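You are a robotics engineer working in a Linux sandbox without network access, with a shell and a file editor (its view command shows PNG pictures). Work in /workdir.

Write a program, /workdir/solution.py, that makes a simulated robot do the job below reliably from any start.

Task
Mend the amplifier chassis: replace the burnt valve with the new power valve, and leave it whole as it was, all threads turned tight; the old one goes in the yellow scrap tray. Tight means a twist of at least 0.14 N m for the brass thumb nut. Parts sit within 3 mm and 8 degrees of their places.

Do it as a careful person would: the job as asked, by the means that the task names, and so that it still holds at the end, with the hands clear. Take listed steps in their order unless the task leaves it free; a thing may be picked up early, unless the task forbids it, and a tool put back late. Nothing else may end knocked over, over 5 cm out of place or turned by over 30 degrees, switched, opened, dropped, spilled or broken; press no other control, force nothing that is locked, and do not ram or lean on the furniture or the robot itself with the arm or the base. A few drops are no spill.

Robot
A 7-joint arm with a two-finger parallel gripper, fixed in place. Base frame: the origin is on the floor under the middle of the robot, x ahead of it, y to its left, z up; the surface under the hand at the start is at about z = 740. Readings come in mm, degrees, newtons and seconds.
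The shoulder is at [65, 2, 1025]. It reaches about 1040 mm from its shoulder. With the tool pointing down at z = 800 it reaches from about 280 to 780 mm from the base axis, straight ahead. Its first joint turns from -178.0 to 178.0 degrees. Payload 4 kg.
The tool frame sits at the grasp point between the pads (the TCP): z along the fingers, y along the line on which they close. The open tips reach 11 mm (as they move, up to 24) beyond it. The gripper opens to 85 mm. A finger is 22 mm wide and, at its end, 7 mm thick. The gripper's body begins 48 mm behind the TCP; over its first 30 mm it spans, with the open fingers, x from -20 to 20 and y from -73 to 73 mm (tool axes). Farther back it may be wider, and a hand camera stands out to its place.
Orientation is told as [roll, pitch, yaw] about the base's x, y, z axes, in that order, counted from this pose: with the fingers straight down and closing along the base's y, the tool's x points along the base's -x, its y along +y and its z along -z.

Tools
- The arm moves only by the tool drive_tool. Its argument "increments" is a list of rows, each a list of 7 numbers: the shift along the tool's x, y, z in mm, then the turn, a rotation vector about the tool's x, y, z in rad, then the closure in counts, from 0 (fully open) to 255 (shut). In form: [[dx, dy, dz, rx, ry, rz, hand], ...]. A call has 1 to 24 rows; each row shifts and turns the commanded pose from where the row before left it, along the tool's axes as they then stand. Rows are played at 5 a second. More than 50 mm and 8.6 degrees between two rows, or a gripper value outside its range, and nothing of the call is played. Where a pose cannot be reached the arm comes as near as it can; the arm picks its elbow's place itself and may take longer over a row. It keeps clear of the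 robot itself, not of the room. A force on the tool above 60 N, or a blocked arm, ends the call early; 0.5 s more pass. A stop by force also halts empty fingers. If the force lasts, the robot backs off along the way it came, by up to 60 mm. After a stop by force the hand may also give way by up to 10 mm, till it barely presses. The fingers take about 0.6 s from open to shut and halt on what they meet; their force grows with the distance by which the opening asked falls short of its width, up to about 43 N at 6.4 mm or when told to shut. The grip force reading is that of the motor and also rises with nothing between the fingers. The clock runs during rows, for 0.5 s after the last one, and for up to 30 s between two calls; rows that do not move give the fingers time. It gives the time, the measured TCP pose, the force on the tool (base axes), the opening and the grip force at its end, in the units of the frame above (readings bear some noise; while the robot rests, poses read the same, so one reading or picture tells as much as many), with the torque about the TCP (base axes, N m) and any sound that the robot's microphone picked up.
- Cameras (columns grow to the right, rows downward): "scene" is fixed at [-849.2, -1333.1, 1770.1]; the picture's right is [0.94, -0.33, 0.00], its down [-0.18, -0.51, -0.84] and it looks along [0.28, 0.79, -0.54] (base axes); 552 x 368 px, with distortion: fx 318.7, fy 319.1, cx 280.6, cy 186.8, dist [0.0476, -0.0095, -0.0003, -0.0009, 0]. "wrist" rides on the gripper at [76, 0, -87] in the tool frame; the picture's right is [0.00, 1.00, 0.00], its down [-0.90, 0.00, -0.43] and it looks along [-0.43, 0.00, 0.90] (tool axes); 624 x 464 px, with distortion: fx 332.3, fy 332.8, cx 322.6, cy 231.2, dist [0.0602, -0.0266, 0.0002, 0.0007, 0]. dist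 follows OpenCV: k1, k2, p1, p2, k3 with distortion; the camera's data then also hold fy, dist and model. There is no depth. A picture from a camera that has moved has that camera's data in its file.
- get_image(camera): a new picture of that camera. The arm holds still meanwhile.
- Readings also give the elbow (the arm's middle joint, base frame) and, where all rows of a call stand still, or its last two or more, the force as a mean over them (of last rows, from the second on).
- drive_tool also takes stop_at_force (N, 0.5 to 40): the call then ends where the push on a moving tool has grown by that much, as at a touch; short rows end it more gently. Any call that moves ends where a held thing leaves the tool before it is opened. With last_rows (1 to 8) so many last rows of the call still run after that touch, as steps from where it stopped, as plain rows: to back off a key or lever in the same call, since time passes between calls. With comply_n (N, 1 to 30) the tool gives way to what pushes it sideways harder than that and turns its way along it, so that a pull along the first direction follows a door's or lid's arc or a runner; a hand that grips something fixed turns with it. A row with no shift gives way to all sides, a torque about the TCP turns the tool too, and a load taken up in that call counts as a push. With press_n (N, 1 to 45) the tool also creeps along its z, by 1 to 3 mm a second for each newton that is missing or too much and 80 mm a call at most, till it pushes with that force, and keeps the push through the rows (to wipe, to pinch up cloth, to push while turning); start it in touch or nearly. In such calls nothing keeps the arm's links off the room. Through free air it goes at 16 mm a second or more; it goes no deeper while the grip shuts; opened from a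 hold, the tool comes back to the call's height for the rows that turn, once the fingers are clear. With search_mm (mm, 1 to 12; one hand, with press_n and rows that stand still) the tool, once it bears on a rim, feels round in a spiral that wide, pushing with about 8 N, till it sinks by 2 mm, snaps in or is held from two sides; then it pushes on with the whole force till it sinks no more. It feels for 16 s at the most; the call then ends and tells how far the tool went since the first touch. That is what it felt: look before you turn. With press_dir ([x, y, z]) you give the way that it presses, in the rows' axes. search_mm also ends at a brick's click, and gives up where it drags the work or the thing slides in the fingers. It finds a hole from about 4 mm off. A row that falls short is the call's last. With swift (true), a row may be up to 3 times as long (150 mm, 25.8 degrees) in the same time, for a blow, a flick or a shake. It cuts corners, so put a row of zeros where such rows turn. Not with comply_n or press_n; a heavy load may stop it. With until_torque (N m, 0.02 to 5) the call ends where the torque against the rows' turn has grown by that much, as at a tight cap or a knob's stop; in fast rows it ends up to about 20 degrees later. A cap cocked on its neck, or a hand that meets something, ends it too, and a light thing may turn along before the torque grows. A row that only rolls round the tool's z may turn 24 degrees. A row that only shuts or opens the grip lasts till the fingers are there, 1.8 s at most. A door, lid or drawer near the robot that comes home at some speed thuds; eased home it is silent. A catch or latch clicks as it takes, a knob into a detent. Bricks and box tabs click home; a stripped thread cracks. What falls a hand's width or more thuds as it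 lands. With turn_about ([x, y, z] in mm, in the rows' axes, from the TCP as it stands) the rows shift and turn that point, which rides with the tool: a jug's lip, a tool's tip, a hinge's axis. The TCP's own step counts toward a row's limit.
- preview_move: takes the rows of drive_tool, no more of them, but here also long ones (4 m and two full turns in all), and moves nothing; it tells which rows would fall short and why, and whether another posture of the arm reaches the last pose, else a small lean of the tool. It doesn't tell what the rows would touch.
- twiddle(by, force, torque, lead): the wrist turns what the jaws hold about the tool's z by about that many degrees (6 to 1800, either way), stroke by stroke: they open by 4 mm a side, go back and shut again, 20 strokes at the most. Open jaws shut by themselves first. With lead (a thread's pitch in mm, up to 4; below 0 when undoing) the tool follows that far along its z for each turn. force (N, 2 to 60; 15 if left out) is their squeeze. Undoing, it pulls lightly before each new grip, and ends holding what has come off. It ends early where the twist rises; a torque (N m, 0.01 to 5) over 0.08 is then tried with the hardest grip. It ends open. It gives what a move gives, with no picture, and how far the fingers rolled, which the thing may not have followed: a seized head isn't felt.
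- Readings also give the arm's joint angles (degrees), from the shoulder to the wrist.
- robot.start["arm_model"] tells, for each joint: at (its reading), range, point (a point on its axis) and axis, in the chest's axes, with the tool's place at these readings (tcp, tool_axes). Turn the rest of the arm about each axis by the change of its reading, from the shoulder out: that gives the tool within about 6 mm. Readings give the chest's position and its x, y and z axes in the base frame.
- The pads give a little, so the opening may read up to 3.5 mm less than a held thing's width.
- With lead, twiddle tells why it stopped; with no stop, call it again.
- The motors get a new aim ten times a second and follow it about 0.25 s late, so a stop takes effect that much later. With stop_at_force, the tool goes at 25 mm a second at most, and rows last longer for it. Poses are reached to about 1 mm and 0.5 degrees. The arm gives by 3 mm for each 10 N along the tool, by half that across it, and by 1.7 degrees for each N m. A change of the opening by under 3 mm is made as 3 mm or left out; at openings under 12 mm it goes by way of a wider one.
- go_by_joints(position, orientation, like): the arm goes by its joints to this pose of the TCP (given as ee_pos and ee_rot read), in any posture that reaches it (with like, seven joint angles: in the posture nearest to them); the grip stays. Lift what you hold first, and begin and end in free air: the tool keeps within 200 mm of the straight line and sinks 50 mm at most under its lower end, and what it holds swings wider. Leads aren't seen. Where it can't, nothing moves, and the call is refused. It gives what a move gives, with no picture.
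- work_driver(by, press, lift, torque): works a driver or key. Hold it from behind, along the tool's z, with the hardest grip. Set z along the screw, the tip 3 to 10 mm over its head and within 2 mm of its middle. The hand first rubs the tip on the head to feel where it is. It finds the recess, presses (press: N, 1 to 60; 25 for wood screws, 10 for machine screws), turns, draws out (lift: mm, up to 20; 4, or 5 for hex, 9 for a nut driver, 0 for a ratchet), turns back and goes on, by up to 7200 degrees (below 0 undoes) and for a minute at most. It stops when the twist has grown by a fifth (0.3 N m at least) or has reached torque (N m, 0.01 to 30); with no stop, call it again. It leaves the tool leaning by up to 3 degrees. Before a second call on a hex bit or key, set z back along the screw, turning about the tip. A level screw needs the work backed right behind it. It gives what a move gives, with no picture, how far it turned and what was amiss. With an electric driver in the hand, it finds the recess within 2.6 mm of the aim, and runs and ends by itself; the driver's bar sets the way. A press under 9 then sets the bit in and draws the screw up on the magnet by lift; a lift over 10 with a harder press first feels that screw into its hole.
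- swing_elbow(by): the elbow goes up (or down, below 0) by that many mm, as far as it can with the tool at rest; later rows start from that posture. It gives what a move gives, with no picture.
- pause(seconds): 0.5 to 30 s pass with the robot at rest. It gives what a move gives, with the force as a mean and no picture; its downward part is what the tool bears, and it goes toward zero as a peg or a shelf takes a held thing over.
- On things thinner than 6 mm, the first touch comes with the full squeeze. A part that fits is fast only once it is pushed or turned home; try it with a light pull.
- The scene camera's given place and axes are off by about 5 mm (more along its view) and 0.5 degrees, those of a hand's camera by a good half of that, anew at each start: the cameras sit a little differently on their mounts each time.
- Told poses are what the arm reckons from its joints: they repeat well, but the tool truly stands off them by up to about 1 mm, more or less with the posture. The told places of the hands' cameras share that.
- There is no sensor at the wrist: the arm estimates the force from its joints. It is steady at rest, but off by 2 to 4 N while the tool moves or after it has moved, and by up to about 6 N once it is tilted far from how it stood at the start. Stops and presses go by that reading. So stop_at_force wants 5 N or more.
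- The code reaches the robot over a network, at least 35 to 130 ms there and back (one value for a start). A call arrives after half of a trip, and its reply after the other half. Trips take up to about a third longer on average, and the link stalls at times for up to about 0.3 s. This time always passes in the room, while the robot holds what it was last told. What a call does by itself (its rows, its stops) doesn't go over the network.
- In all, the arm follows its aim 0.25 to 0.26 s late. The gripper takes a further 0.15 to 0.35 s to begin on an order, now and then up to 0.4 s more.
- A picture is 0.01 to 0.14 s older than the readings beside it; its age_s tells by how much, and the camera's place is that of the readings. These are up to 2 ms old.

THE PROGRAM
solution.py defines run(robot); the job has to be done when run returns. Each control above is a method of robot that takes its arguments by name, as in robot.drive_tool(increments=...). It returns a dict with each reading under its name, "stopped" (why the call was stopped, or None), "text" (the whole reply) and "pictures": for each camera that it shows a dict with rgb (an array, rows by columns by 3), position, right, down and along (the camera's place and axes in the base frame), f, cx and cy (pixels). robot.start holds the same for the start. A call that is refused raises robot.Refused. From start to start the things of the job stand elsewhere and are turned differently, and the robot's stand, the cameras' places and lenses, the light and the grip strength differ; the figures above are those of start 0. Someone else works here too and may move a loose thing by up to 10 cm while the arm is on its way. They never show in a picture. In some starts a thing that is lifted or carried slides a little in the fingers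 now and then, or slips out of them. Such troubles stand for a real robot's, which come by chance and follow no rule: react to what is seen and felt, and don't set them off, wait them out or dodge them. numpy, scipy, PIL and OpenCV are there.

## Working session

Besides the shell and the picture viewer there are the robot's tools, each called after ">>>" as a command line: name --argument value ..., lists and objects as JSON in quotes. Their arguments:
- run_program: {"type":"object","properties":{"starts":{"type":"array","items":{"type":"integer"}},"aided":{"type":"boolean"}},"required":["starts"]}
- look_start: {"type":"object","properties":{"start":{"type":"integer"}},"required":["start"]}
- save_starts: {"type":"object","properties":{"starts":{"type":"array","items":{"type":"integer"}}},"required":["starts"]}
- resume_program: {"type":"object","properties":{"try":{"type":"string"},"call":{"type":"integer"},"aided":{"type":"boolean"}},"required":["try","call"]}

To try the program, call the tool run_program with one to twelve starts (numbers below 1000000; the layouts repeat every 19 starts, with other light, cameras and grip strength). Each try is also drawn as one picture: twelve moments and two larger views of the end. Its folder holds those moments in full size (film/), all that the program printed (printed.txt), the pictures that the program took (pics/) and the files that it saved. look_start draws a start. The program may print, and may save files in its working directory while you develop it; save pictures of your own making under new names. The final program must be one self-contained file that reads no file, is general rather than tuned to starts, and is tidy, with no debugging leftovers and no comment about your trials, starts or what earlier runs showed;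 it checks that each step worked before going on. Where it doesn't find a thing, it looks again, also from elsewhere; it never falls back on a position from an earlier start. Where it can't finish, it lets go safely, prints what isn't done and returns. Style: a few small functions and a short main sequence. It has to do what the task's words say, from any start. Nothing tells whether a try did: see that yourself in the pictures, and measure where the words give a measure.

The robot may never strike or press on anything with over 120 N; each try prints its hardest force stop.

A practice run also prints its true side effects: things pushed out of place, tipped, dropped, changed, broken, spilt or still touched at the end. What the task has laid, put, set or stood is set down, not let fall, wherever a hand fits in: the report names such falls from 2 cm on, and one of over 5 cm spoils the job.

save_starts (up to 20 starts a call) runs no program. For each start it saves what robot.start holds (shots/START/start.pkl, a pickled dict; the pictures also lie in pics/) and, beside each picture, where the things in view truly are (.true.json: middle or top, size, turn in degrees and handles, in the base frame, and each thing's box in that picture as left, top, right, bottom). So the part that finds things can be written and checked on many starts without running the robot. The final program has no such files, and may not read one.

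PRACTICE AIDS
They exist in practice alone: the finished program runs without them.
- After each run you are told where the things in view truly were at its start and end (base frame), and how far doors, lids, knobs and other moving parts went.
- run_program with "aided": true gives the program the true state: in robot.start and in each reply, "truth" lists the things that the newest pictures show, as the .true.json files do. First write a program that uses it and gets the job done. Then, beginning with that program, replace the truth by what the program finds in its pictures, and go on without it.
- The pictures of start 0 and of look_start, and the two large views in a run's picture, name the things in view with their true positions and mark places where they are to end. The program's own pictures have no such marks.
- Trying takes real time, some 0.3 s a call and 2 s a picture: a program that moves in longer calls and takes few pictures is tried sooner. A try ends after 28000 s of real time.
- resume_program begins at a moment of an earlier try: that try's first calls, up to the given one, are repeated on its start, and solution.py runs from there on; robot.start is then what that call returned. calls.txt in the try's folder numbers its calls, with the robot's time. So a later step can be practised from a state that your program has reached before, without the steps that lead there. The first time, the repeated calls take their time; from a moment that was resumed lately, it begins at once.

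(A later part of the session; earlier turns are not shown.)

```bash
cd /workdir; cat src/50_find.py; cat devtail.py; cat build.sh; cat edit.py
```

```text
# ---------------------------------------------------------------- finding things

def lookouts(arm, pose, distance):
    """Views (view, place looked at, distance): close over a pose, from farther off and other sides, then all over."""
    places = [(pose, scale * distance, slant, side)
              for scale, slant, side in ((1, 0, None), (1.7, 0, 90), (1.7, 20, -90), (2, 20, 180))]
    places += [(arm.bench["board"] @ shift(x, y), 380, 0, None)
               for x, y in ((0, -90), (220, -40), (220, 100), (0, 120), (-220, 100), (-220, -40))]
    for where, far, slant, side in places:
        with suppress(Blocked):
            yield arm.view_of(where[:3, 3], far, slant, side and outward(where) + side), where, far


def is_close(view, pose, distance):
    """Whether a view shows a place from near by and near its middle."""
    x, y, z = place(inv(view.camera), pose[:3, 3])
    return z < 1.4 * distance and np.hypot(x, y + 0.14 * z) < z / 5


def find(arm, kind, guess):
    """Look for a thing that stands level on the board."""
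    for view, where, far in lookouts(arm, guess, kind.distance):
        pose = kind.sight(view, flat(*where[:2, 3], yaw_of(guess), guess[2, 3]), 0.6 * far)
        if pose is not None and not is_close(view, pose, kind.distance):
            pose = kind.sight(arm.view_of(pose[:3, 3], kind.distance), pose, 30)
        if pose is not None:
            return pose
    raise Failed(f"the {kind.name} was not found")


def find_board(arm):
    """Look around for the grey board; gives a view of it."""
    view, first = arm.look(), outward(arm.pose)
    for side in sorted(range(-120, 121, 40), key=lambda side: abs(side - first)):
        for _ in range(3):
            score, guess = next(BOARD.search(view, shift(z=MAT), 850))
            if score < 0.25:
                break
            view = arm.view_of(guess[:3, 3], BOARD.distance)
            board = BOARD.sight(view, guess, 60)
            if board is not None:
                arm.bench["board"] = facing(board, outward(board) - 90)
                return view
        view = arm.view_of(place(flat(*SHOULDER[:2], side), (550, 0, MAT)), BOARD.distance)
    raise Failed("the board was not found")


def find_chassis(arm):
    """Find the chassis again, in case it has been moved with all that is on it."""
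    bench = arm.bench
    old, new = bench["chassis"], find(arm, CHASSIS, bench["chassis"])
    if gap(old, new)[0] > 3 or gap(old, new)[1] > 1.5:
        bench.update({name: new @ inv(old) @ pose for name, pose in bench.items() if pose[2, 3] > PLATE - 1})


def find_tray(arm):
    arm.bench["tray"] = find(arm, TRAY, arm.bench["tray"])


def calibrate(arm):
    """Work out the camera's mounting error and the chassis' exact pose from views of the two nuts."""
    bench = arm.bench
    near = min(map(bench.seat, STUDS), key=lambda pose: norm(pose[:2, 3]))
    views = [arm.view_of(bench.on_chassis(0, NUT_TOP)[:3, 3], GUARD.distance)]
    over = flat(*near[:2, 3], outward(near), NUT_TOP)
    for side, height in ((60, 140), (60, 55), (-60, 55), (-120, 110)):
        poses = arm.choose([(back / 5, [over @ shift(-back, 0, height) @ hand(side)]) for back in (0, 20, 40, 60)], 8)
        if poses:
            arm.travel(*poses)
            views.append(arm.look())
    seen = []
    for view, (name, x) in product(views, STUDS.items()):
        guesses = [pose for _, pose in NUT.matches(view, bench.seat(name), 18)] + [bench.seat(name)]
        nut, quality = fit_pose([view], nut_outline, guesses, NUT.leeway)
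        if quality > 0.65:
            seen.append((view, x, view.pixels(nut[:3, 3])))

    def misses(numbers):
        chassis = bench.on_chassis(0, NUT_TOP) @ flat(*numbers[6:])
        return np.concatenate([view.pixels(place(chassis, (x, 0, 0)), view.told @ twist(numbers[:6])) - pixel
                               for view, x, pixel in seen] + [numbers[:3] / 6, numbers[3:6] / 0.6])

    fit = least_squares(misses, np.zeros(9), loss="soft_l1")
    if len(seen) < 5 or len({x for _, x, _ in seen}) < 2 or np.median(np.abs(fit.fun)) > 1:
        raise Failed("the nuts were not seen well enough")
    arm.mount, bench["chassis"] = fit.x[:6], bench["chassis"] @ flat(*fit.x[6:])


def survey(arm):
    """Find board, chassis, tray and block."""
    bench = arm.bench
    bench.clear()
    view = find_board(arm)
    _, guess = next(GUARD.search(view, raised(bench["board"], GUARD_TOP - MAT), 300))
    bench["chassis"] = find(arm, CHASSIS, raised(guess, PLATE - GUARD_TOP))
    bench["guard"] = bench.seat("guard")
    calibrate(arm)
    bench.update({name: bench.seat(name) for name in ("guard", *STUDS)})
    bench["good valve"], bench["burnt valve"] = (bench.on_chassis(x, SOCKET_TOP) for x in (-SOCKET_X, SOCKET_X))
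    _, bench["tray"] = next(TRAY.search(view, raised(bench["board"], 20), 380))
    bench["block"] = bench["new valve"] = bench["board"] @ BLOCK_ON_BOARD


def tell_valves_apart(arm):
    """The burnt valve is the one with a milky instead of a black dome."""
    bench, names = arm.bench, ("burnt valve", "good valve")
    dome = np.array([circle(0, 0, 64.2 + 11.9 * np.cos(a), 13.7 * np.sin(a), 12) for a in (0.2, 0.4, 0.6, 0.8)])
    for slant in (0, 20, 30):
        view = arm.view_of(bench.on_chassis(0, GUARD_TOP)[:3, 3], 200, slant)
        shades = [np.median(view.colours(place(bench[name], dome)).min(axis=2)) + 10 for name in names]
        if max(shades) > 1.8 * min(shades):
            bench["good valve"], bench["burnt valve"] = (bench[names[i]] for i in np.argsort(shades))
            return
    raise Failed("neither valve looks burnt")


# ---------------------------------------------------------------- finding loose parts

def seen_resting(bench, name, view, pose, below):
    """A part's pose moved along the line of sight till it rests on what is lower than that height."""
    for _ in range(2):
        ray = pose[:3, 3] - view.camera[:3, 3]
        pose = shift(*ray / ray[2] * (bench.rest(name, pose, below) - pose)[2, 3]) @ pose
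    return pose


def spotted(bench, name, view, where, half):
    """Where a view shows a part on the board, the plate or higher up: (level pose, floor there), likeliest first."""
    kind, found = kind_of(name), []
    twins = [pose for other, pose in bench.items() if other != name and kind_of(other) == kind]
    for floor in (floor for floor in (MAT, PLATE, GUARD_TOP) if floor < view.camera[2, 3] - 90):
        for score, pose in PARTS[name].matches(view, flat(*where[:2, 3], 0, floor + RESTING[kind]), half):
            lying = seen_resting(bench, name, view, pose @ USUAL[kind], floor + 10)
            pose = lying @ inv(USUAL[kind])
            x, y, _ = place(inv(bench["board"]), pose[:3, 3])
            if (abs(x) < 450 and abs(y) < 220 and lowest(name, lying) > floor - 45
                    and all(gap(lying, twin)[0] > 14 for twin in twins)
                    and bench.buried(pose[:3, 3], view.camera[:3, 3], name) < 5):
                found.append((gap(pose, where)[0] / 1000 - score, len(found), pose, floor))
    return [match[2:] for match in sorted(found)]


def shows_collar(view, nut):
    """Whether a nut seen from above lies on its head."""
    return fit_pose([view], lambda eye: pieces(circle(0, 0, 0, 6.5, 20)), [nut], (0.3, 0.3, 0, 0, 0, 0))[1] > 0.6


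def examine(arm, name, view, guess, floor):
    """The exact pose of a part spotted in a close view, or None; one that lies askew takes a second view."""
    bench, kind, usual = arm.bench, PARTS[name], USUAL[kind_of(name)]
    seat = facing(bench.seat(name), yaw_of(guess))
    seats = [seat] if norm(seat[:2, 3] - guess[:2, 3]) < 15 and floor > PLATE else []
    slid = [guess @ shift(x) @ usual for x in (0, -10, 10, -20, 20) if abs(x) < kind.size / 5]
    pose, quality = fit_pose([view], kind.outline, seats + slid, kind.leeway)
    if quality > kind.quality + 0.17:
        return pose @ shift(z=-NUT_HEIGHT) @ turn("x", 180) if kind is NUT and shows_collar(view, pose) else pose
    guesses = [seen_resting(bench, name, view, guess @ rest, below)
               for below in (floor + 10, np.inf) for rest in kind.rests]
    guesses = list({each.round().tobytes(): each for each in guesses}.values())
    aside = arm.view_of(guess[:3, 3], kind.distance, 30)
    far = max(5, kind.size / 6)
    pose, quality = fit_pose([view, aside], kind.outline, guesses, (far, far, far, 8, 8, 8),
                             partial(bench.bears, name))
    if askew(name, pose) < 8:
        level = pose @ inv(usual)
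        pose = flat(*level[:2, 3], yaw_of(level), level[2, 3]) @ usual
    rested = bench.rest(name, pose, lowest(name, pose) + 5)
    return None if quality < kind.quality else rested if gap(pose, rested)[0] < 5 else pose


def find_lying(arm, name):
    """Find a part on the board, beside it or on the chassis, whichever way up it lies."""
    bench, distance, usual = arm.bench, PARTS[name].distance, USUAL[kind_of(name)]
    last = bench[name]
    for view, where, far in lookouts(arm, last @ inv(usual), distance):
        for guess, floor in spotted(bench, name, view, where, 0.7 * far)[:3]:
            close, bench[name] = view, guess @ usual
            if not is_close(view, guess, distance):
                close = arm.view_of(guess[:3, 3], distance)
            for guess, floor in spotted(bench, name, close, guess, distance / 5)[:1]:
                pose = examine(arm, name, close, guess, floor)
                if pose is not None:
                    return facing(pose, yaw_of(last))
        bench[name] = last
    raise Missing(f"the {name} was not found")


def sight(view, name, pose):
    """The exact pose of a part that should rest at about this one."""
    leeway = (3, 3, 0, 0, 0, 0 if is_upright(pose) and name != "guard" else 3)
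    seen, quality = fit_pose([view], PARTS[name].outline, [pose], leeway)
    if quality < (0.45 if kind_of(name) == "valve" or askew(name, pose) > 8 else 0.6):
        raise Failed(f"the {name} is not where it should be")
    return seen


def find_in_socket(arm, name):
    """The pose of a valve that stands in the free socket, be it only half in; None if it does not."""
    socket = arm.bench.seat(name)
    views = [arm.view_of(place(socket, (0, 0, 40)), 170, 35, yaw_of(socket) + side) for side in (50, 130)]
    leaning = [socket @ flat(0, 0, yaw, 9) @ turn("y", 14) for yaw in range(0, 360, 45)]
    valve, quality = fit_pose(views, PARTS[name].outline, [socket, raised(socket, 10), *leaning], (2, 2, 3, 3, 3, 0))
    return valve if quality > 0.55 else None


def find_in_block(arm):
    """The pose of the new valve if it stands in its block; None if it does not."""
    block = arm.bench["block"]
    view = arm.view_of(place(block, (0, 0, 25)), 180, 40, outward(block) + 15)
    _, seen = next(BLOCK.search(view, block, 20))
    valve, quality = fit_pose([view], valve_outline, [block, seen], (5, 5, 0, 0, 0, 0))
    return flat(*valve[:2, 3], yaw_of(arm.bench["new valve"]), BLOCK_TOP) if quality > 0.6 else None


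def find_stripe(arm, valve):
    """A standing valve's pose turned by its stripe; one that no view shows is on the side farthest from them all."""
    eyes = []
    for yaw in (yaw_of(valve) + 90, *(outward(valve) + side for side in (0, 60, -60, 120, -120))):
        view = arm.view_of(place(valve, (0, 0, 25)), 180, 40, yaw)
        seen, quality = fit_pose([view], valve_outline, [valve], (3, 3, 0, 0, 0, 0))
        striped = with_stripe(view, seen)
        if quality > 0.55 and striped is not None:
            return valve @ turn("z", yaw_of(inv(valve) @ striped))
        eyes.append(bearing(place(inv(valve), view.camera[:3, 3])))
    return valve @ turn("z", 90 + max(range(360), key=lambda side: min(abs(wrap(side - eye)) for eye in eyes)))


def is_over(pose, seat):
    return is_upright(pose) and norm(pose[:2, 3] - seat[:2, 3]) < 30


def locate(arm, name):
    """Find a part again, beginning where it was last."""
    bench, pose = arm.bench, None
    if name == "new valve" and is_over(bench[name], bench["block"]):
        pose = find_in_block(arm)
    elif kind_of(name) == "valve" and is_over(bench[name], bench.seat(name)):
        pose = find_in_socket(arm, name)
    bench[name] = find_lying(arm, name) if pose is None else pose
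    if name == "new valve" and pose is not None:
        bench[name] = find_stripe(arm, pose)


# ---- development logging
import pickle as _pk, sys as _sys, time as _time
np.set_printoptions(precision=2,suppress=True,linewidth=200)
_look=Arm.look; _note=Arm.note; _N=[0]; _T=[None]; _L=open('log.txt','w',buffering=1)
_W0=_time.time()
def log(*a): _L.write(' '.join(map(str,a))+'\n')
def _chain(n=4):
    f=_sys._getframe(2); out=[]
    while f and len(out)<n:
        if f.f_code.co_name not in ('<lambda>','run','_look2','_note2','_run_code','<module>','<listcomp>','attempt','main') and not f.f_code.co_name.startswith('_'): out.append(f.f_code.co_name)
        f=f.f_back
    return '<'.join(out)
def _look2(self,past_load=False):
    r=self.robot.get_image(camera='wrist'); pic=r['pictures']['wrist']; _T[0]=r.get('truth')
    tag=_chain()
    _pk.dump(dict(pic={k:v for k,v in pic.items()},tool=self.pose,w=self.width,mount=self.mount,truth=_T[0],tag=tag,bench=dict(self.bench),load=self.load,held=self.held),open(f'v{_N[0]:03d}.pkl','wb'))
    log(f'  [look {_N[0]}] {tag}'); _N[0]+=1
    b=[list(product(*zip(low,high))) for low,high in finger_boxes(self.width)]+(self.load_points() if past_load else [])
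    return View(pic,self.mount,[place(self.pose,p) for p in b])
def _note2(self,r):
    keys=('time_s','ee_pos','ee_rot','contact_force','torque','gripper_width','grip_force','joint angles','elbow','chest','joints allow','mean force')
    extra=' | '.join(l[:160] for l in r['text'].split('\n') if not l.startswith(keys))
    log('    t%.0f'%r['time_s'],'W%.0f'%(_time.time()-_W0),_chain(3),r['ee_pos'],r['ee_rot'],'F',r['contact_force'],'Tz',r['torque'][2],'w',r['gripper_width'],'q',np.int32(r['joint angles']).tolist(),extra)
    return _note(self,r)
Arm.look=_look2; Arm.note=_note2
def truth(name):
    return [t for t in (_T[0] or []) if name in t['name']]
def tr(name):
    for t in truth(name): log('      TRUE',t['name'],t.get('centre',t.get('top')),t.get('yaw'),t.get('tilt'))
def xyz(p): return None if p is None else '%.1f %.1f %.1f yaw %.1f z-axis %s'%(*p[:3,3],yaw_of(p),p[:3,2].round(3))
import builtins as _b
def print(*a): log('PRINT',*a); _b.print(*a)
_locate=locate
def locate(arm,name):
    _locate(arm,name); p=arm.bench[name]; log('LOCATED',name,'chassis',place(inv(arm.bench['chassis']),p[:3,3]).round(),'board',place(inv(arm.bench['board']),p[:3,3]).round(),'tilt %.0f'%tilt_of(p))
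#!/bin/bash
# build.sh [extra files]  -> solution.py
cd /workdir; cat src/[0-9]*.py "$@" > solution.py; python3 -m py_compile solution.py && python3 smoke.py 2>&1 | tail -4
def sub(p,a,b,n=1):
    p=F.get(p,p); s=open(p).read(); assert a in s,(p,a); open(p,'w').write(s.replace(a,b) if n==0 else s.replace(a,b,n))
def cut(p,a,b,new):
    p=F.get(p,p); s=open(p).read(); i=s.index(a); j=s.index(b,i) if b else len(s); open(p,'w').write(s[:i]+new+s[j:])
F=dict(B='src/10_base.py',R='src/20_hand.py',P='src/25_parts.py',V='src/30_view.py',A='src/40_arm.py',F='src/50_find.py',H='src/60_handle.py',J='src/70_job.py')
```

```bash
cd /workdir; ls runs | tail -14; grep -n -E "N pushed|force|stopped" runs/028_start207/log.txt | grep -v "stop_at" | head -20; echo; grep -n "PRINT" runs/028_start207/log.txt
```

```text
027_start202
027_start203
028_start202
028_start205
028_start207
028_start208
028_start210
028_start212
028_start214
028_start222
028_start223
028_start224
028_start226
028_start227
93:    t265 W374 twiddle<<genexpr><unscrew [340.8, 463.6, 931.1] [0.0, -0.2, 68.7] F [-0.7, -0.4, -1.7] Tz -0.07 w 21.6 q [38, 42, -37, 75, 25, 71, 171] fingers rolled: -490.0 | strokes: 3 | stopped: it has come off its thread and is still held
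97:    t277 W393 move<put_down<park [195.0, 484.4, 776.6] [0.0, 0.1, 43.1] F [-0.7, -0.6, 2.1] Tz -0.02 w 21.6 q [57, 48, -27, 93, 28, 45, 125] stopped in row 9: the force on the tool changed by as much as was asked; the commanded pose now lies on the row's line, as far along as the tool got
120:    t381 W544 twiddle<<genexpr><unscrew [430.1, 356.0, 931.0] [0.1, -0.1, 53.9] F [-0.3, -0.7, -1.1] Tz -0.03 w 21.6 q [23, 38, -35, 81, 22, 67, 172] fingers rolled: -310.0 | strokes: 2 | stopped: it has come off its thread and is still held
125:    t394 W569 move<put_down<park [426.3, 236.8, 775.7] [0.0, -0.1, 12.9] F [0.3, -0.2, 0.6] Tz -0.01 w 21.6 q [17, 42, -22, 107, 26, 35, 136] stopped in row 9: the force on the tool changed by as much as was asked; the commanded pose now lies on the row's line, as far along as the tool got
143:    t417 W598 move<travel<hover [354.4, 384.1, 879.7] [3.5, 0.7, -49.8] F [12.5, 10.7, 2.6] Tz -0.01 w 47.2 q [41, 32, -16, 96, 12, 48, 67] stops so far: 1, the hardest at 60 N | stopped in row 5: the force on the tool passed its limit at 60 N (the readings are from after the stop); the commanded pose is now the measured one
169:    t480 W716 move<put_down<park [247.4, 371.0, 768.1] [0.0, 0.3, -47.3] F [-1.1, -0.2, -1.3] Tz 0.06 w 47.9 q [46, 41, -24, 111, 30, 32, 41] stops so far: 1, the hardest at 60 N | stopped in row 9: the force on the tool changed by as much as was asked; the commanded pose now lies on the row's line, as far along as the tool got
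215:    t570 W838 move<put_down<park [257.5, 389.6, 829.0] [2.9, 80.3, -44.7] F [-2.8, -0.9, -1.9] Tz -0.46 w 46.4 q [-5, 78, -42, 103, -37, 51, 147] stops so far: 1, the hardest at 60 N | stopped in row 9: the force on the tool changed by as much as was asked; the commanded pose now lies on the row's line, as far along as the tool got
281:    t685 W982 move<touch_down<plug_in [397.7, 386.7, 882.9] [-1.3, -21.4, 29.3] F [1.2, -0.5, 1.0] Tz 0.25 w 27.7 q [51, 27, -5, 108, 28, 27, 130] stops so far: 1, the hardest at 60 N | stopped in row 9: the force on the tool changed by as much as was asked; the commanded pose now lies on the row's line, as far along as the tool got
354:    t877 W1230 twiddle<tighten<fit_nut [341.3, 464.2, 919.5] [0.1, 0.0, -152.5] F [0.2, -0.9, -0.4] Tz -0.02 w 32.4 q [51, 38, -12, 76, 8, 66, -37] stops so far: 1, the hardest at 60 N | fingers rolled: 322.0 | strokes: 4 | stopped: the twist at the wrist rose to the torque asked for
356:    t889 W1246 twiddle<tighten<fit_nut [341.3, 464.2, 917.7] [0.0, -0.1, -156.8] F [-0.1, -1.3, 0.6] Tz -0.03 w 31.3 q [52, 38, -11, 76, 7, 65, -41] stops so far: 1, the hardest at 60 N | fingers rolled: 2.0 | strokes: 2 | stopped: the twist at the wrist rose to the torque asked for
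391:    t1022 W1385 twiddle<tighten<fit_nut [430.3, 356.3, 917.6] [0.1, -0.2, -149.6] F [-0.2, -1.0, -1.3] Tz 0.0 w 32.0 q [33, 35, -16, 83, 10, 63, -22] stops so far: 1, the hardest at 60 N | fingers rolled: 362.0 | strokes: 4 | stopped: the twist at the wrist rose to the torque asked for
393:    t1034 W1399 twiddle<tighten<fit_nut [430.3, 356.2, 917.9] [0.1, -0.2, -153.9] F [0.5, 0.1, 1.0] Tz -0.11 w 31.3 q [34, 35, -15, 83, 10, 63, -25] stops so far: 1, the hardest at 60 N | fingers rolled: 2.0 | strokes: 2 | stopped: the twist at the wrist rose to the torque asked for

144:PRINT Trouble: the arm fell short of its pose.
400:PRINT The amplifier is mended.
```

```bash
cd /workdir; for r in 028_start222 028_start227; do echo == $r; grep -n -E "plug_in|push_home|PRINT|LOCATED new" runs/$r/log.txt | cut -c1-260; done
```

```text
== 028_start222
29:LOCATED new valve chassis [376. 186. -39.] board [255.  77.  16.] tilt 92
53:LOCATED new valve chassis [217.  59. -39.] board [ 77. -22.  16.] tilt 92
107:LOCATED new valve chassis [326. 158. -39.] board [201.  57.  16.] tilt 0
141:LOCATED new valve chassis [327. 159. -39.] board [202.  58.  16.] tilt 0
261:LOCATED new valve chassis [328. 158. -39.] board [203.  58.  16.] tilt 0
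277:  [look 53] check_load<plug_in<fit_spare
280:    t720 W1113 move<touch_down<plug_in [339.4, -470.2, 877.2] [0.4, -46.1, -52.0] F [1.0, -1.5, 1.4] Tz 0.07 w 27.6 q [-20, 47, 65, 129, 57, -56, 117] stopped in row 8: the force on the tool changed by as much as was asked; the commanded pose now lies on t
281:    t722 W1117 press<push_home<plug_in [340.8, -472.3, 875.0] [0.8, -48.0, -51.5] F [0.1, 1.0, 31.2] Tz 0.35 w 27.6 q [-22, 48, 65, 130, 54, -59, 120] 
282:    t723 W1119 by_joints<press<push_home [340.7, -472.2, 875.9] [0.7, -48.0, -51.5] F [0.4, -2.4, 3.2] Tz 0.07 w 27.6 q [-23, 47, 63, 130, 53, -57, 121] 
283:    t725 W1123 press<push_home<plug_in [345.0, -477.0, 871.3] [1.5, -50.6, -51.5] F [1.8, 0.1, 37.9] Tz 0.27 w 27.6 q [-24, 50, 61, 131, 49, -62, 124] 
284:    t726 W1125 by_joints<press<push_home [345.5, -477.1, 872.1] [1.5, -50.6, -51.1] F [-0.2, -2.7, 1.5] Tz 0.36 w 27.6 q [-25, 49, 61, 131, 49, -62, 125] 
285:    t729 W1129 move<plug_in<fit_spare [345.3, -476.9, 906.5] [1.7, -50.4, -51.1] F [0.3, -0.4, -0.4] Tz 0.05 w 27.6 q [-23, 43, 63, 130, 56, -57, 121] 
286:  [look 54] check_load<plug_in<fit_spare
287:PRINT Trouble: the new valve is not seen in the fingers.
312:LOCATED new valve chassis [227. 180. -39.] board [107.  96.  16.] tilt 92
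344:LOCATED new valve chassis [325. 158. -39.] board [200.  58.  16.] tilt 0
360:  [look 67] check_load<plug_in<fit_spare
363:    t880 W1331 move<touch_down<plug_in [338.2, -469.2, 874.5] [0.3, -46.9, -48.2] F [1.5, -0.6, 0.5] Tz 0.14 w 28.1 q [-24, 48, 64, 130, 57, -60, 122] stopped in row 8: the force on the tool changed by as much as was asked; the commanded pose now lies on t
364:    t882 W1336 press<push_home<plug_in [338.3, -469.4, 864.3] [0.5, -48.1, -48.1] F [-2.2, 10.3, 32.7] Tz 0.08 w 28.1 q [-25, 50, 63, 130, 54, -63, 124] heard: snap
365:    t883 W1338 by_joints<press<push_home [338.4, -469.2, 865.0] [0.2, -48.3, -47.9] F [1.2, 0.5, 2.5] Tz 0.04 w 28.1 q [-26, 49, 61, 131, 53, -62, 126] 
366:  [look 68] check_load<plug_in<fit_spare
367:    t884 W1341 move<settle<plug_in [338.4, -469.1, 865.1] [0.2, -48.4, -47.9] F [1.5, -1.8, 0.8] Tz 0.05 w 28.1 q [-26, 49, 61, 131, 53, -62, 126] 
368:    t885 W1342 by_joints<settle<plug_in [338.4, -469.1, 865.2] [0.2, -48.4, -47.9] F [1.6, -2.0, 0.7] Tz 0.06 w 28.1 q [-26, 49, 61, 131, 53, -62, 126] 
369:    t886 W1344 grip<release<plug_in [337.3, -468.3, 865.1] [0.2, -48.0, -47.9] F [1.0, -0.6, -0.8] Tz 0.04 w 37.2 q [-26, 48, 61, 131, 54, -62, 126] 
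381:LOCATED new valve chassis [29. -0.  6.] board [-119.  -48.   61.] tilt 1
489:PRINT The amplifier is mended.
== 028_start227
25:LOCATED new valve chassis [292.  24. -39.] board [243.  96.  16.] tilt 92
47:LOCATED new valve chassis [ 114. -111.  -39.] board [102. -77.  16.] tilt 92
78:LOCATED new valve chassis [252.  -5. -38.] board [211.  59.  16.] tilt 0
200:LOCATED new valve chassis [252.  -5. -38.] board [211.  59.  16.] tilt 0
216:  [look 41] check_load<plug_in<fit_spare
219:    t566 W791 move<touch_down<plug_in [362.6, -484.2, 888.2] [0.5, -25.6, -43.5] F [-1.2, 2.9, 3.9] Tz -0.08 w 27.3 q [-65, 31, -4, 102, -16, 22, -146] stopped in row 7: the force on the tool changed by as much as was asked; the commanded pose now lies on 
220:    t568 W795 press<push_home<plug_in [365.1, -486.8, 882.6] [0.5, -26.7, -44.1] F [-1.3, 6.2, 27.9] Tz -0.41 w 27.3 q [-66, 32, -4, 103, -18, 20, -145] 
221:    t569 W797 by_joints<press<push_home [365.0, -486.9, 883.1] [0.7, -26.8, -44.6] F [-0.1, 2.3, 2.3] Tz -0.45 w 27.3 q [-64, 31, -2, 103, -21, 20, -143] 
222:    t571 W802 press<push_home<plug_in [367.9, -490.5, 879.1] [0.5, -28.6, -44.2] F [-2.6, 9.5, 38.3] Tz -0.34 w 27.5 q [-66, 32, -4, 104, -23, 17, -140] 
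223:    t572 W805 by_joints<press<push_home [368.1, -490.5, 880.0] [0.5, -28.8, -44.3] F [-0.9, 3.8, 3.2] Tz -0.29 w 27.5 q [-65, 32, -3, 105, -26, 17, -137] 
224:  [look 42] check_load<plug_in<fit_spare
225:    t574 W810 move<settle<plug_in [366.3, -488.6, 881.2] [0.6, -27.7, -44.9] F [4.5, -1.8, -1.1] Tz -0.46 w 27.3 q [-63, 31, -1, 104, -26, 19, -138] 
226:    t575 W812 by_joints<settle<plug_in [366.3, -488.5, 881.3] [0.6, -27.7, -44.9] F [3.9, -1.4, -1.0] Tz -0.46 w 27.3 q [-62, 31, 1, 104, -28, 19, -136] 
227:    t577 W814 grip<release<plug_in [366.3, -488.6, 881.4] [0.6, -27.7, -45.1] F [-1.0, 4.3, 0.7] Tz -0.23 w 36.0 q [-61, 31, 1, 104, -28, 19, -136] 
236:LOCATED new valve chassis [29.  2. 10.] board [-8. 12. 65.] tilt 4
237:PRINT Trouble: the new valve is not home in its socket.
252:LOCATED new valve chassis [28.  1. 10.] board [-8. 11. 65.] tilt 5
280:LOCATED new valve chassis [252.  -3. -38.] board [210.  61.  16.] tilt 0
294:  [look 58] check_load<plug_in<fit_spare
297:    t712 W972 move<touch_down<plug_in [361.1, -484.4, 874.8] [-0.4, -35.1, -32.1] F [1.1, 2.8, 2.7] Tz -0.21 w 28.1 q [-79, 33, -14, 110, -56, 14, -90] stopped in row 9: the force on the tool changed by as much as was asked; the commanded pose now lies on 
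298:    t714 W977 press<push_home<plug_in [361.3, -484.0, 866.4] [-0.5, -35.7, -31.8] F [-2.1, 7.8, 31.2] Tz -0.18 w 28.1 q [-81, 35, -18, 110, -59, 11, -86] heard: snap
299:    t715 W979 by_joints<press<push_home [360.9, -484.2, 867.2] [-0.5, -35.8, -31.8] F [1.7, 1.7, 4.2] Tz -0.26 w 28.1 q [-82, 35, -18, 110, -59, 11, -86] 
300:  [look 59] check_load<plug_in<fit_spare
301:    t716 W982 move<settle<plug_in [360.4, -484.2, 867.6] [-0.1, -36.1, -32.0] F [5.7, -1.4, 0.8] Tz -0.22 w 28.1 q [-83, 35, -19, 110, -59, 11, -85] 
302:    t717 W983 by_joints<settle<plug_in [360.4, -484.2, 867.6] [-0.1, -36.1, -32.0] F [6.0, -1.3, 0.8] Tz -0.2 w 28.1 q [-83, 35, -19, 110, -59, 11, -85] 
303:    t719 W986 grip<release<plug_in [360.6, -484.2, 867.5] [-0.1, -36.2, -32.0] F [1.5, 1.9, 2.0] Tz -0.21 w 36.8 q [-83, 35, -20, 110, -60, 11, -85] 
315:LOCATED new valve chassis [28. -0.  6.] board [-8. 11. 61.] tilt 1
419:PRINT The amplifier is mended.
```

```bash
cd /workdir; cat t78.py; cat ev.py; python3 t78.py 028_start222; python3 t78.py 028_start227
```

```text
from ev import *
ims=[]
for v in views('plug_in|find_in_socket|fit_guard|set_on_stud',sys.argv[1]):
    b=Bench(v.d['bench']); s=b.seat('new valve')
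    t=tr(v,'power valve',s[:3,3]); print(v.id,v.d['tag'][:30],t)
    if 'plug_in' in v.d['tag'] or 'socket' in v.d['tag']: ims.append(draw(v,[place(s,[(0,0,0),(0,0,76),(0,-30,0),(30,0,0),(-30,0,0)])],size=450,pad=50))
sheet(ims,4)
import sys,time
from dev import *
def views(pat,runs='0*'):
    import re
    for f in sorted(glob.glob(f'/workdir/runs/{runs}/v[0-9][0-9][0-9].pkl')):
        d=pickle.load(open(f,'rb'))
        if 'bench' in d and re.search(pat,d['tag']):
            v=View(d['pic'],d['mount'],d['tool'],d['w'],[place(d['tool']@d['held'],POINTS[kind_of(d['load'])])] if d['load'] and d['tag'].startswith('view_of') else ()); v.raw=d['pic']['rgb']; v.truth=d['truth'] or []; v.d=d; v.id=f.split('/')[-2]+':'+f[-7:-4]
            yield v
def tr(v,name,near=None):
    t=[t for t in v.truth if t['name']==name]
    if near is not None: t.sort(key=lambda t:norm(np.array(t.get('centre') or t.get('top'))[:2]-near[:2]))
    return t[0] if t else None
def true_chassis(v):
    t=tr(v,'amplifier chassis')
    return None if t is None else flat(*t['centre'][:2],t['yaw'],PLATE)@shift(0,-22.3)
028_start222:053 check_load<plug_in<fit_spare {'name': 'power valve', 'centre': [347.0, -475.0, 885.0], 'size': [31.0, 31.0, 90.0], 'yaw': -143.0, 'tilt': 0, 'foot_top_z': [840.0, 930.0]}
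028_start222:054 check_load<plug_in<fit_spare {'name': 'power valve', 'centre': [354.0, -484.0, 884.0], 'size': [31.0, 31.0, 90.0], 'yaw': -147.0, 'tilt': 14, 'foot_top_z': [836.0, 932.0]}
028_start222:067 check_load<plug_in<fit_spare {'name': 'power valve', 'centre': [347.0, -475.0, 886.0], 'size': [31.0, 31.0, 90.0], 'yaw': -147.0, 'tilt': 2, 'foot_top_z': [841.0, 931.0]}
028_start222:068 check_load<plug_in<fit_spare {'name': 'power valve', 'centre': [347.0, -477.0, 841.0], 'size': [31.0, 31.0, 90.0], 'yaw': -143.0, 'tilt': 0, 'foot_top_z': [796.0, 886.0]}
028_start222:069 view_of<find_in_socket<locate< {'name': 'power valve', 'centre': [347.0, -477.0, 841.0], 'size': [31.0, 31.0, 90.0], 'yaw': -143.0, 'tilt': 0, 'foot_top_z': [796.0, 886.0]}
028_start222:070 view_of<find_in_socket<locate< {'name': 'power valve', 'centre': [347.0, -477.0, 841.0], 'size': [31.0, 31.0, 90.0], 'yaw': -143.0, 'tilt': 0, 'foot_top_z': [796.0, 886.0]}
028_start222:073 reach_for<take<fit_guard {'name': 'power valve', 'centre': [347.0, -477.0, 841.0], 'size': [31.0, 31.0, 90.0], 'yaw': -143.0, 'tilt': 0, 'foot_top_z': [796.0, 886.0]}
028_start222:074 reach_for<take<fit_guard {'name': 'power valve', 'centre': [347.0, -477.0, 841.0], 'size': [31.0, 31.0, 90.0], 'yaw': -143.0, 'tilt': 0, 'foot_top_z': [796.0, 886.0]}
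028_start222:075 check_load<fit_guard {'name': 'power valve', 'centre': [347.0, -477.0, 841.0], 'size': [31.0, 31.0, 90.0], 'yaw': -143.0, 'tilt': 0, 'foot_top_z': [796.0, 886.0]}
028_start222:077 reach_for<take<set_on_stud<fit {'name': 'power valve', 'centre': [347.0, -477.0, 841.0], 'size': [31.0, 31.0, 90.0], 'yaw': -143.0, 'tilt': 0, 'foot_top_z': [796.0, 886.0]}
028_start222:078 reach_for<take<set_on_stud<fit {'name': 'power valve', 'centre': [347.0, -477.0, 841.0], 'size': [31.0, 31.0, 90.0], 'yaw': -143.0, 'tilt': 0, 'foot_top_z': [796.0, 886.0]}
028_start222:079 check_load<set_on_stud<fit_nut {'name': 'power valve', 'centre': [347.0, -477.0, 841.0], 'size': [31.0, 31.0, 90.0], 'yaw': -143.0, 'tilt': 0, 'foot_top_z': [796.0, 886.0]}
028_start222:081 reach_for<take<set_on_stud<fit {'name': 'power valve', 'centre': [347.0, -476.0, 841.0], 'size': [31.0, 31.0, 90.0], 'yaw': -143.0, 'tilt': 0, 'foot_top_z': [796.0, 886.0]}
028_start222:082 reach_for<take<set_on_stud<fit {'name': 'power valve', 'centre': [347.0, -476.0, 841.0], 'size': [31.0, 31.0, 90.0], 'yaw': -143.0, 'tilt': 0, 'foot_top_z': [796.0, 886.0]}
028_start222:083 check_load<set_on_stud<fit_nut {'name': 'power valve', 'centre': [347.0, -476.0, 841.0], 'size': [31.0, 31.0, 90.0], 'yaw': -143.0, 'tilt': 0, 'foot_top_z': [796.0, 886.0]}
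028_start227:041 check_load<plug_in<fit_spare {'name': 'power valve', 'centre': [366.0, -488.0, 887.0], 'size': [31.0, 31.0, 90.0], 'yaw': -123.0, 'tilt': 0, 'foot_top_z': [842.0, 932.0]}
028_start227:042 check_load<plug_in<fit_spare {'name': 'power valve', 'centre': [370.0, -493.0, 845.0], 'size': [31.0, 31.0, 90.0], 'yaw': -123.0, 'tilt': 7, 'foot_top_z': [798.0, 892.0]}
028_start227:043 view_of<find_in_socket<locate< {'name': 'power valve', 'centre': [369.0, -491.0, 846.0], 'size': [31.0, 31.0, 90.0], 'yaw': -123.0, 'tilt': 4, 'foot_top_z': [800.0, 892.0]}
028_start227:044 view_of<find_in_socket<locate< {'name': 'power valve', 'centre': [369.0, -491.0, 846.0], 'size': [31.0, 31.0, 90.0], 'yaw': -123.0, 'tilt': 4, 'foot_top_z': [800.0, 892.0]}
028_start227:047 view_of<find_in_socket<locate< {'name': 'power valve', 'centre': [369.0, -491.0, 846.0], 'size': [31.0, 31.0, 90.0], 'yaw': -123.0, 'tilt': 4, 'foot_top_z': [800.0, 892.0]}
028_start227:048 view_of<find_in_socket<locate< {'name': 'power valve', 'centre': [369.0, -491.0, 846.0], 'size': [31.0, 31.0, 90.0], 'yaw': -123.0, 'tilt': 4, 'foot_top_z': [800.0, 892.0]}
028_start227:058 check_load<plug_in<fit_spare {'name': 'power valve', 'centre': [365.0, -487.0, 886.0], 'size': [31.0, 31.0, 90.0], 'yaw': -124.0, 'tilt': 0, 'foot_top_z': [841.0, 931.0]}
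028_start227:059 check_load<plug_in<fit_spare {'name': 'power valve', 'centre': [367.0, -489.0, 841.0], 'size': [31.0, 31.0, 90.0], 'yaw': -123.0, 'tilt': 0, 'foot_top_z': [796.0, 886.0]}
028_start227:060 view_of<find_in_socket<locate< {'name': 'power valve', 'centre': [367.0, -489.0, 841.0], 'size': [31.0, 31.0, 90.0], 'yaw': -123.0, 'tilt': 1, 'foot_top_z': [796.0, 886.0]}
028_start227:061 view_of<find_in_socket<locate< {'name': 'power valve', 'centre': [367.0, -489.0, 841.0], 'size': [31.0, 31.0, 90.0], 'yaw': -123.0, 'tilt': 1, 'foot_top_z': [796.0, 886.0]}
028_start227:064 reach_for<take<fit_guard {'name': 'power valve', 'centre': [367.0, -489.0, 841.0], 'size': [31.0, 31.0, 90.0], 'yaw': -123.0, 'tilt': 1, 'foot_top_z': [796.0, 886.0]}
028_start227:065 reach_for<take<fit_guard {'name': 'power valve', 'centre': [367.0, -489.0, 841.0], 'size': [31.0, 31.0, 90.0], 'yaw': -123.0, 'tilt': 1, 'foot_top_z': [796.0, 886.0]}
028_start227:066 check_load<fit_guard {'name': 'power valve', 'centre': [367.0, -489.0, 841.0], 'size': [31.0, 31.0, 90.0], 'yaw': -123.0, 'tilt': 1, 'foot_top_z': [796.0, 886.0]}
028_start227:068 reach_for<take<set_on_stud<fit {'name': 'power valve', 'centre': [367.0, -489.0, 841.0], 'size': [31.0, 31.0, 90.0], 'yaw': -123.0, 'tilt': 1, 'foot_top_z': [796.0, 886.0]}
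028_start227:069 reach_for<take<set_on_stud<fit {'name': 'power valve', 'centre': [367.0, -489.0, 841.0], 'size': [31.0, 31.0, 90.0], 'yaw': -123.0, 'tilt': 1, 'foot_top_z': [796.0, 886.0]}
028_start227:070 check_load<set_on_stud<fit_nut {'name': 'power valve', 'centre': [367.0, -489.0, 841.0], 'size': [31.0, 31.0, 90.0], 'yaw': -123.0, 'tilt': 1, 'foot_top_z': [796.0, 886.0]}
028_start227:072 reach_for<take<set_on_stud<fit {'name': 'power valve', 'centre': [367.0, -489.0, 841.0], 'size': [31.0, 31.0, 90.0], 'yaw': -123.0, 'tilt': 1, 'foot_top_z': [796.0, 886.0]}
028_start227:073 reach_for<take<set_on_stud<fit {'name': 'power valve', 'centre': [367.0, -489.0, 841.0], 'size': [31.0, 31.0, 90.0], 'yaw': -123.0, 'tilt': 1, 'foot_top_z': [796.0, 886.0]}
028_start227:074 check_load<set_on_stud<fit_nut {'name': 'power valve', 'centre': [367.0, -489.0, 841.0], 'size': [31.0, 31.0, 90.0], 'yaw': -123.0, 'tilt': 1, 'foot_top_z': [796.0, 886.0]}
```

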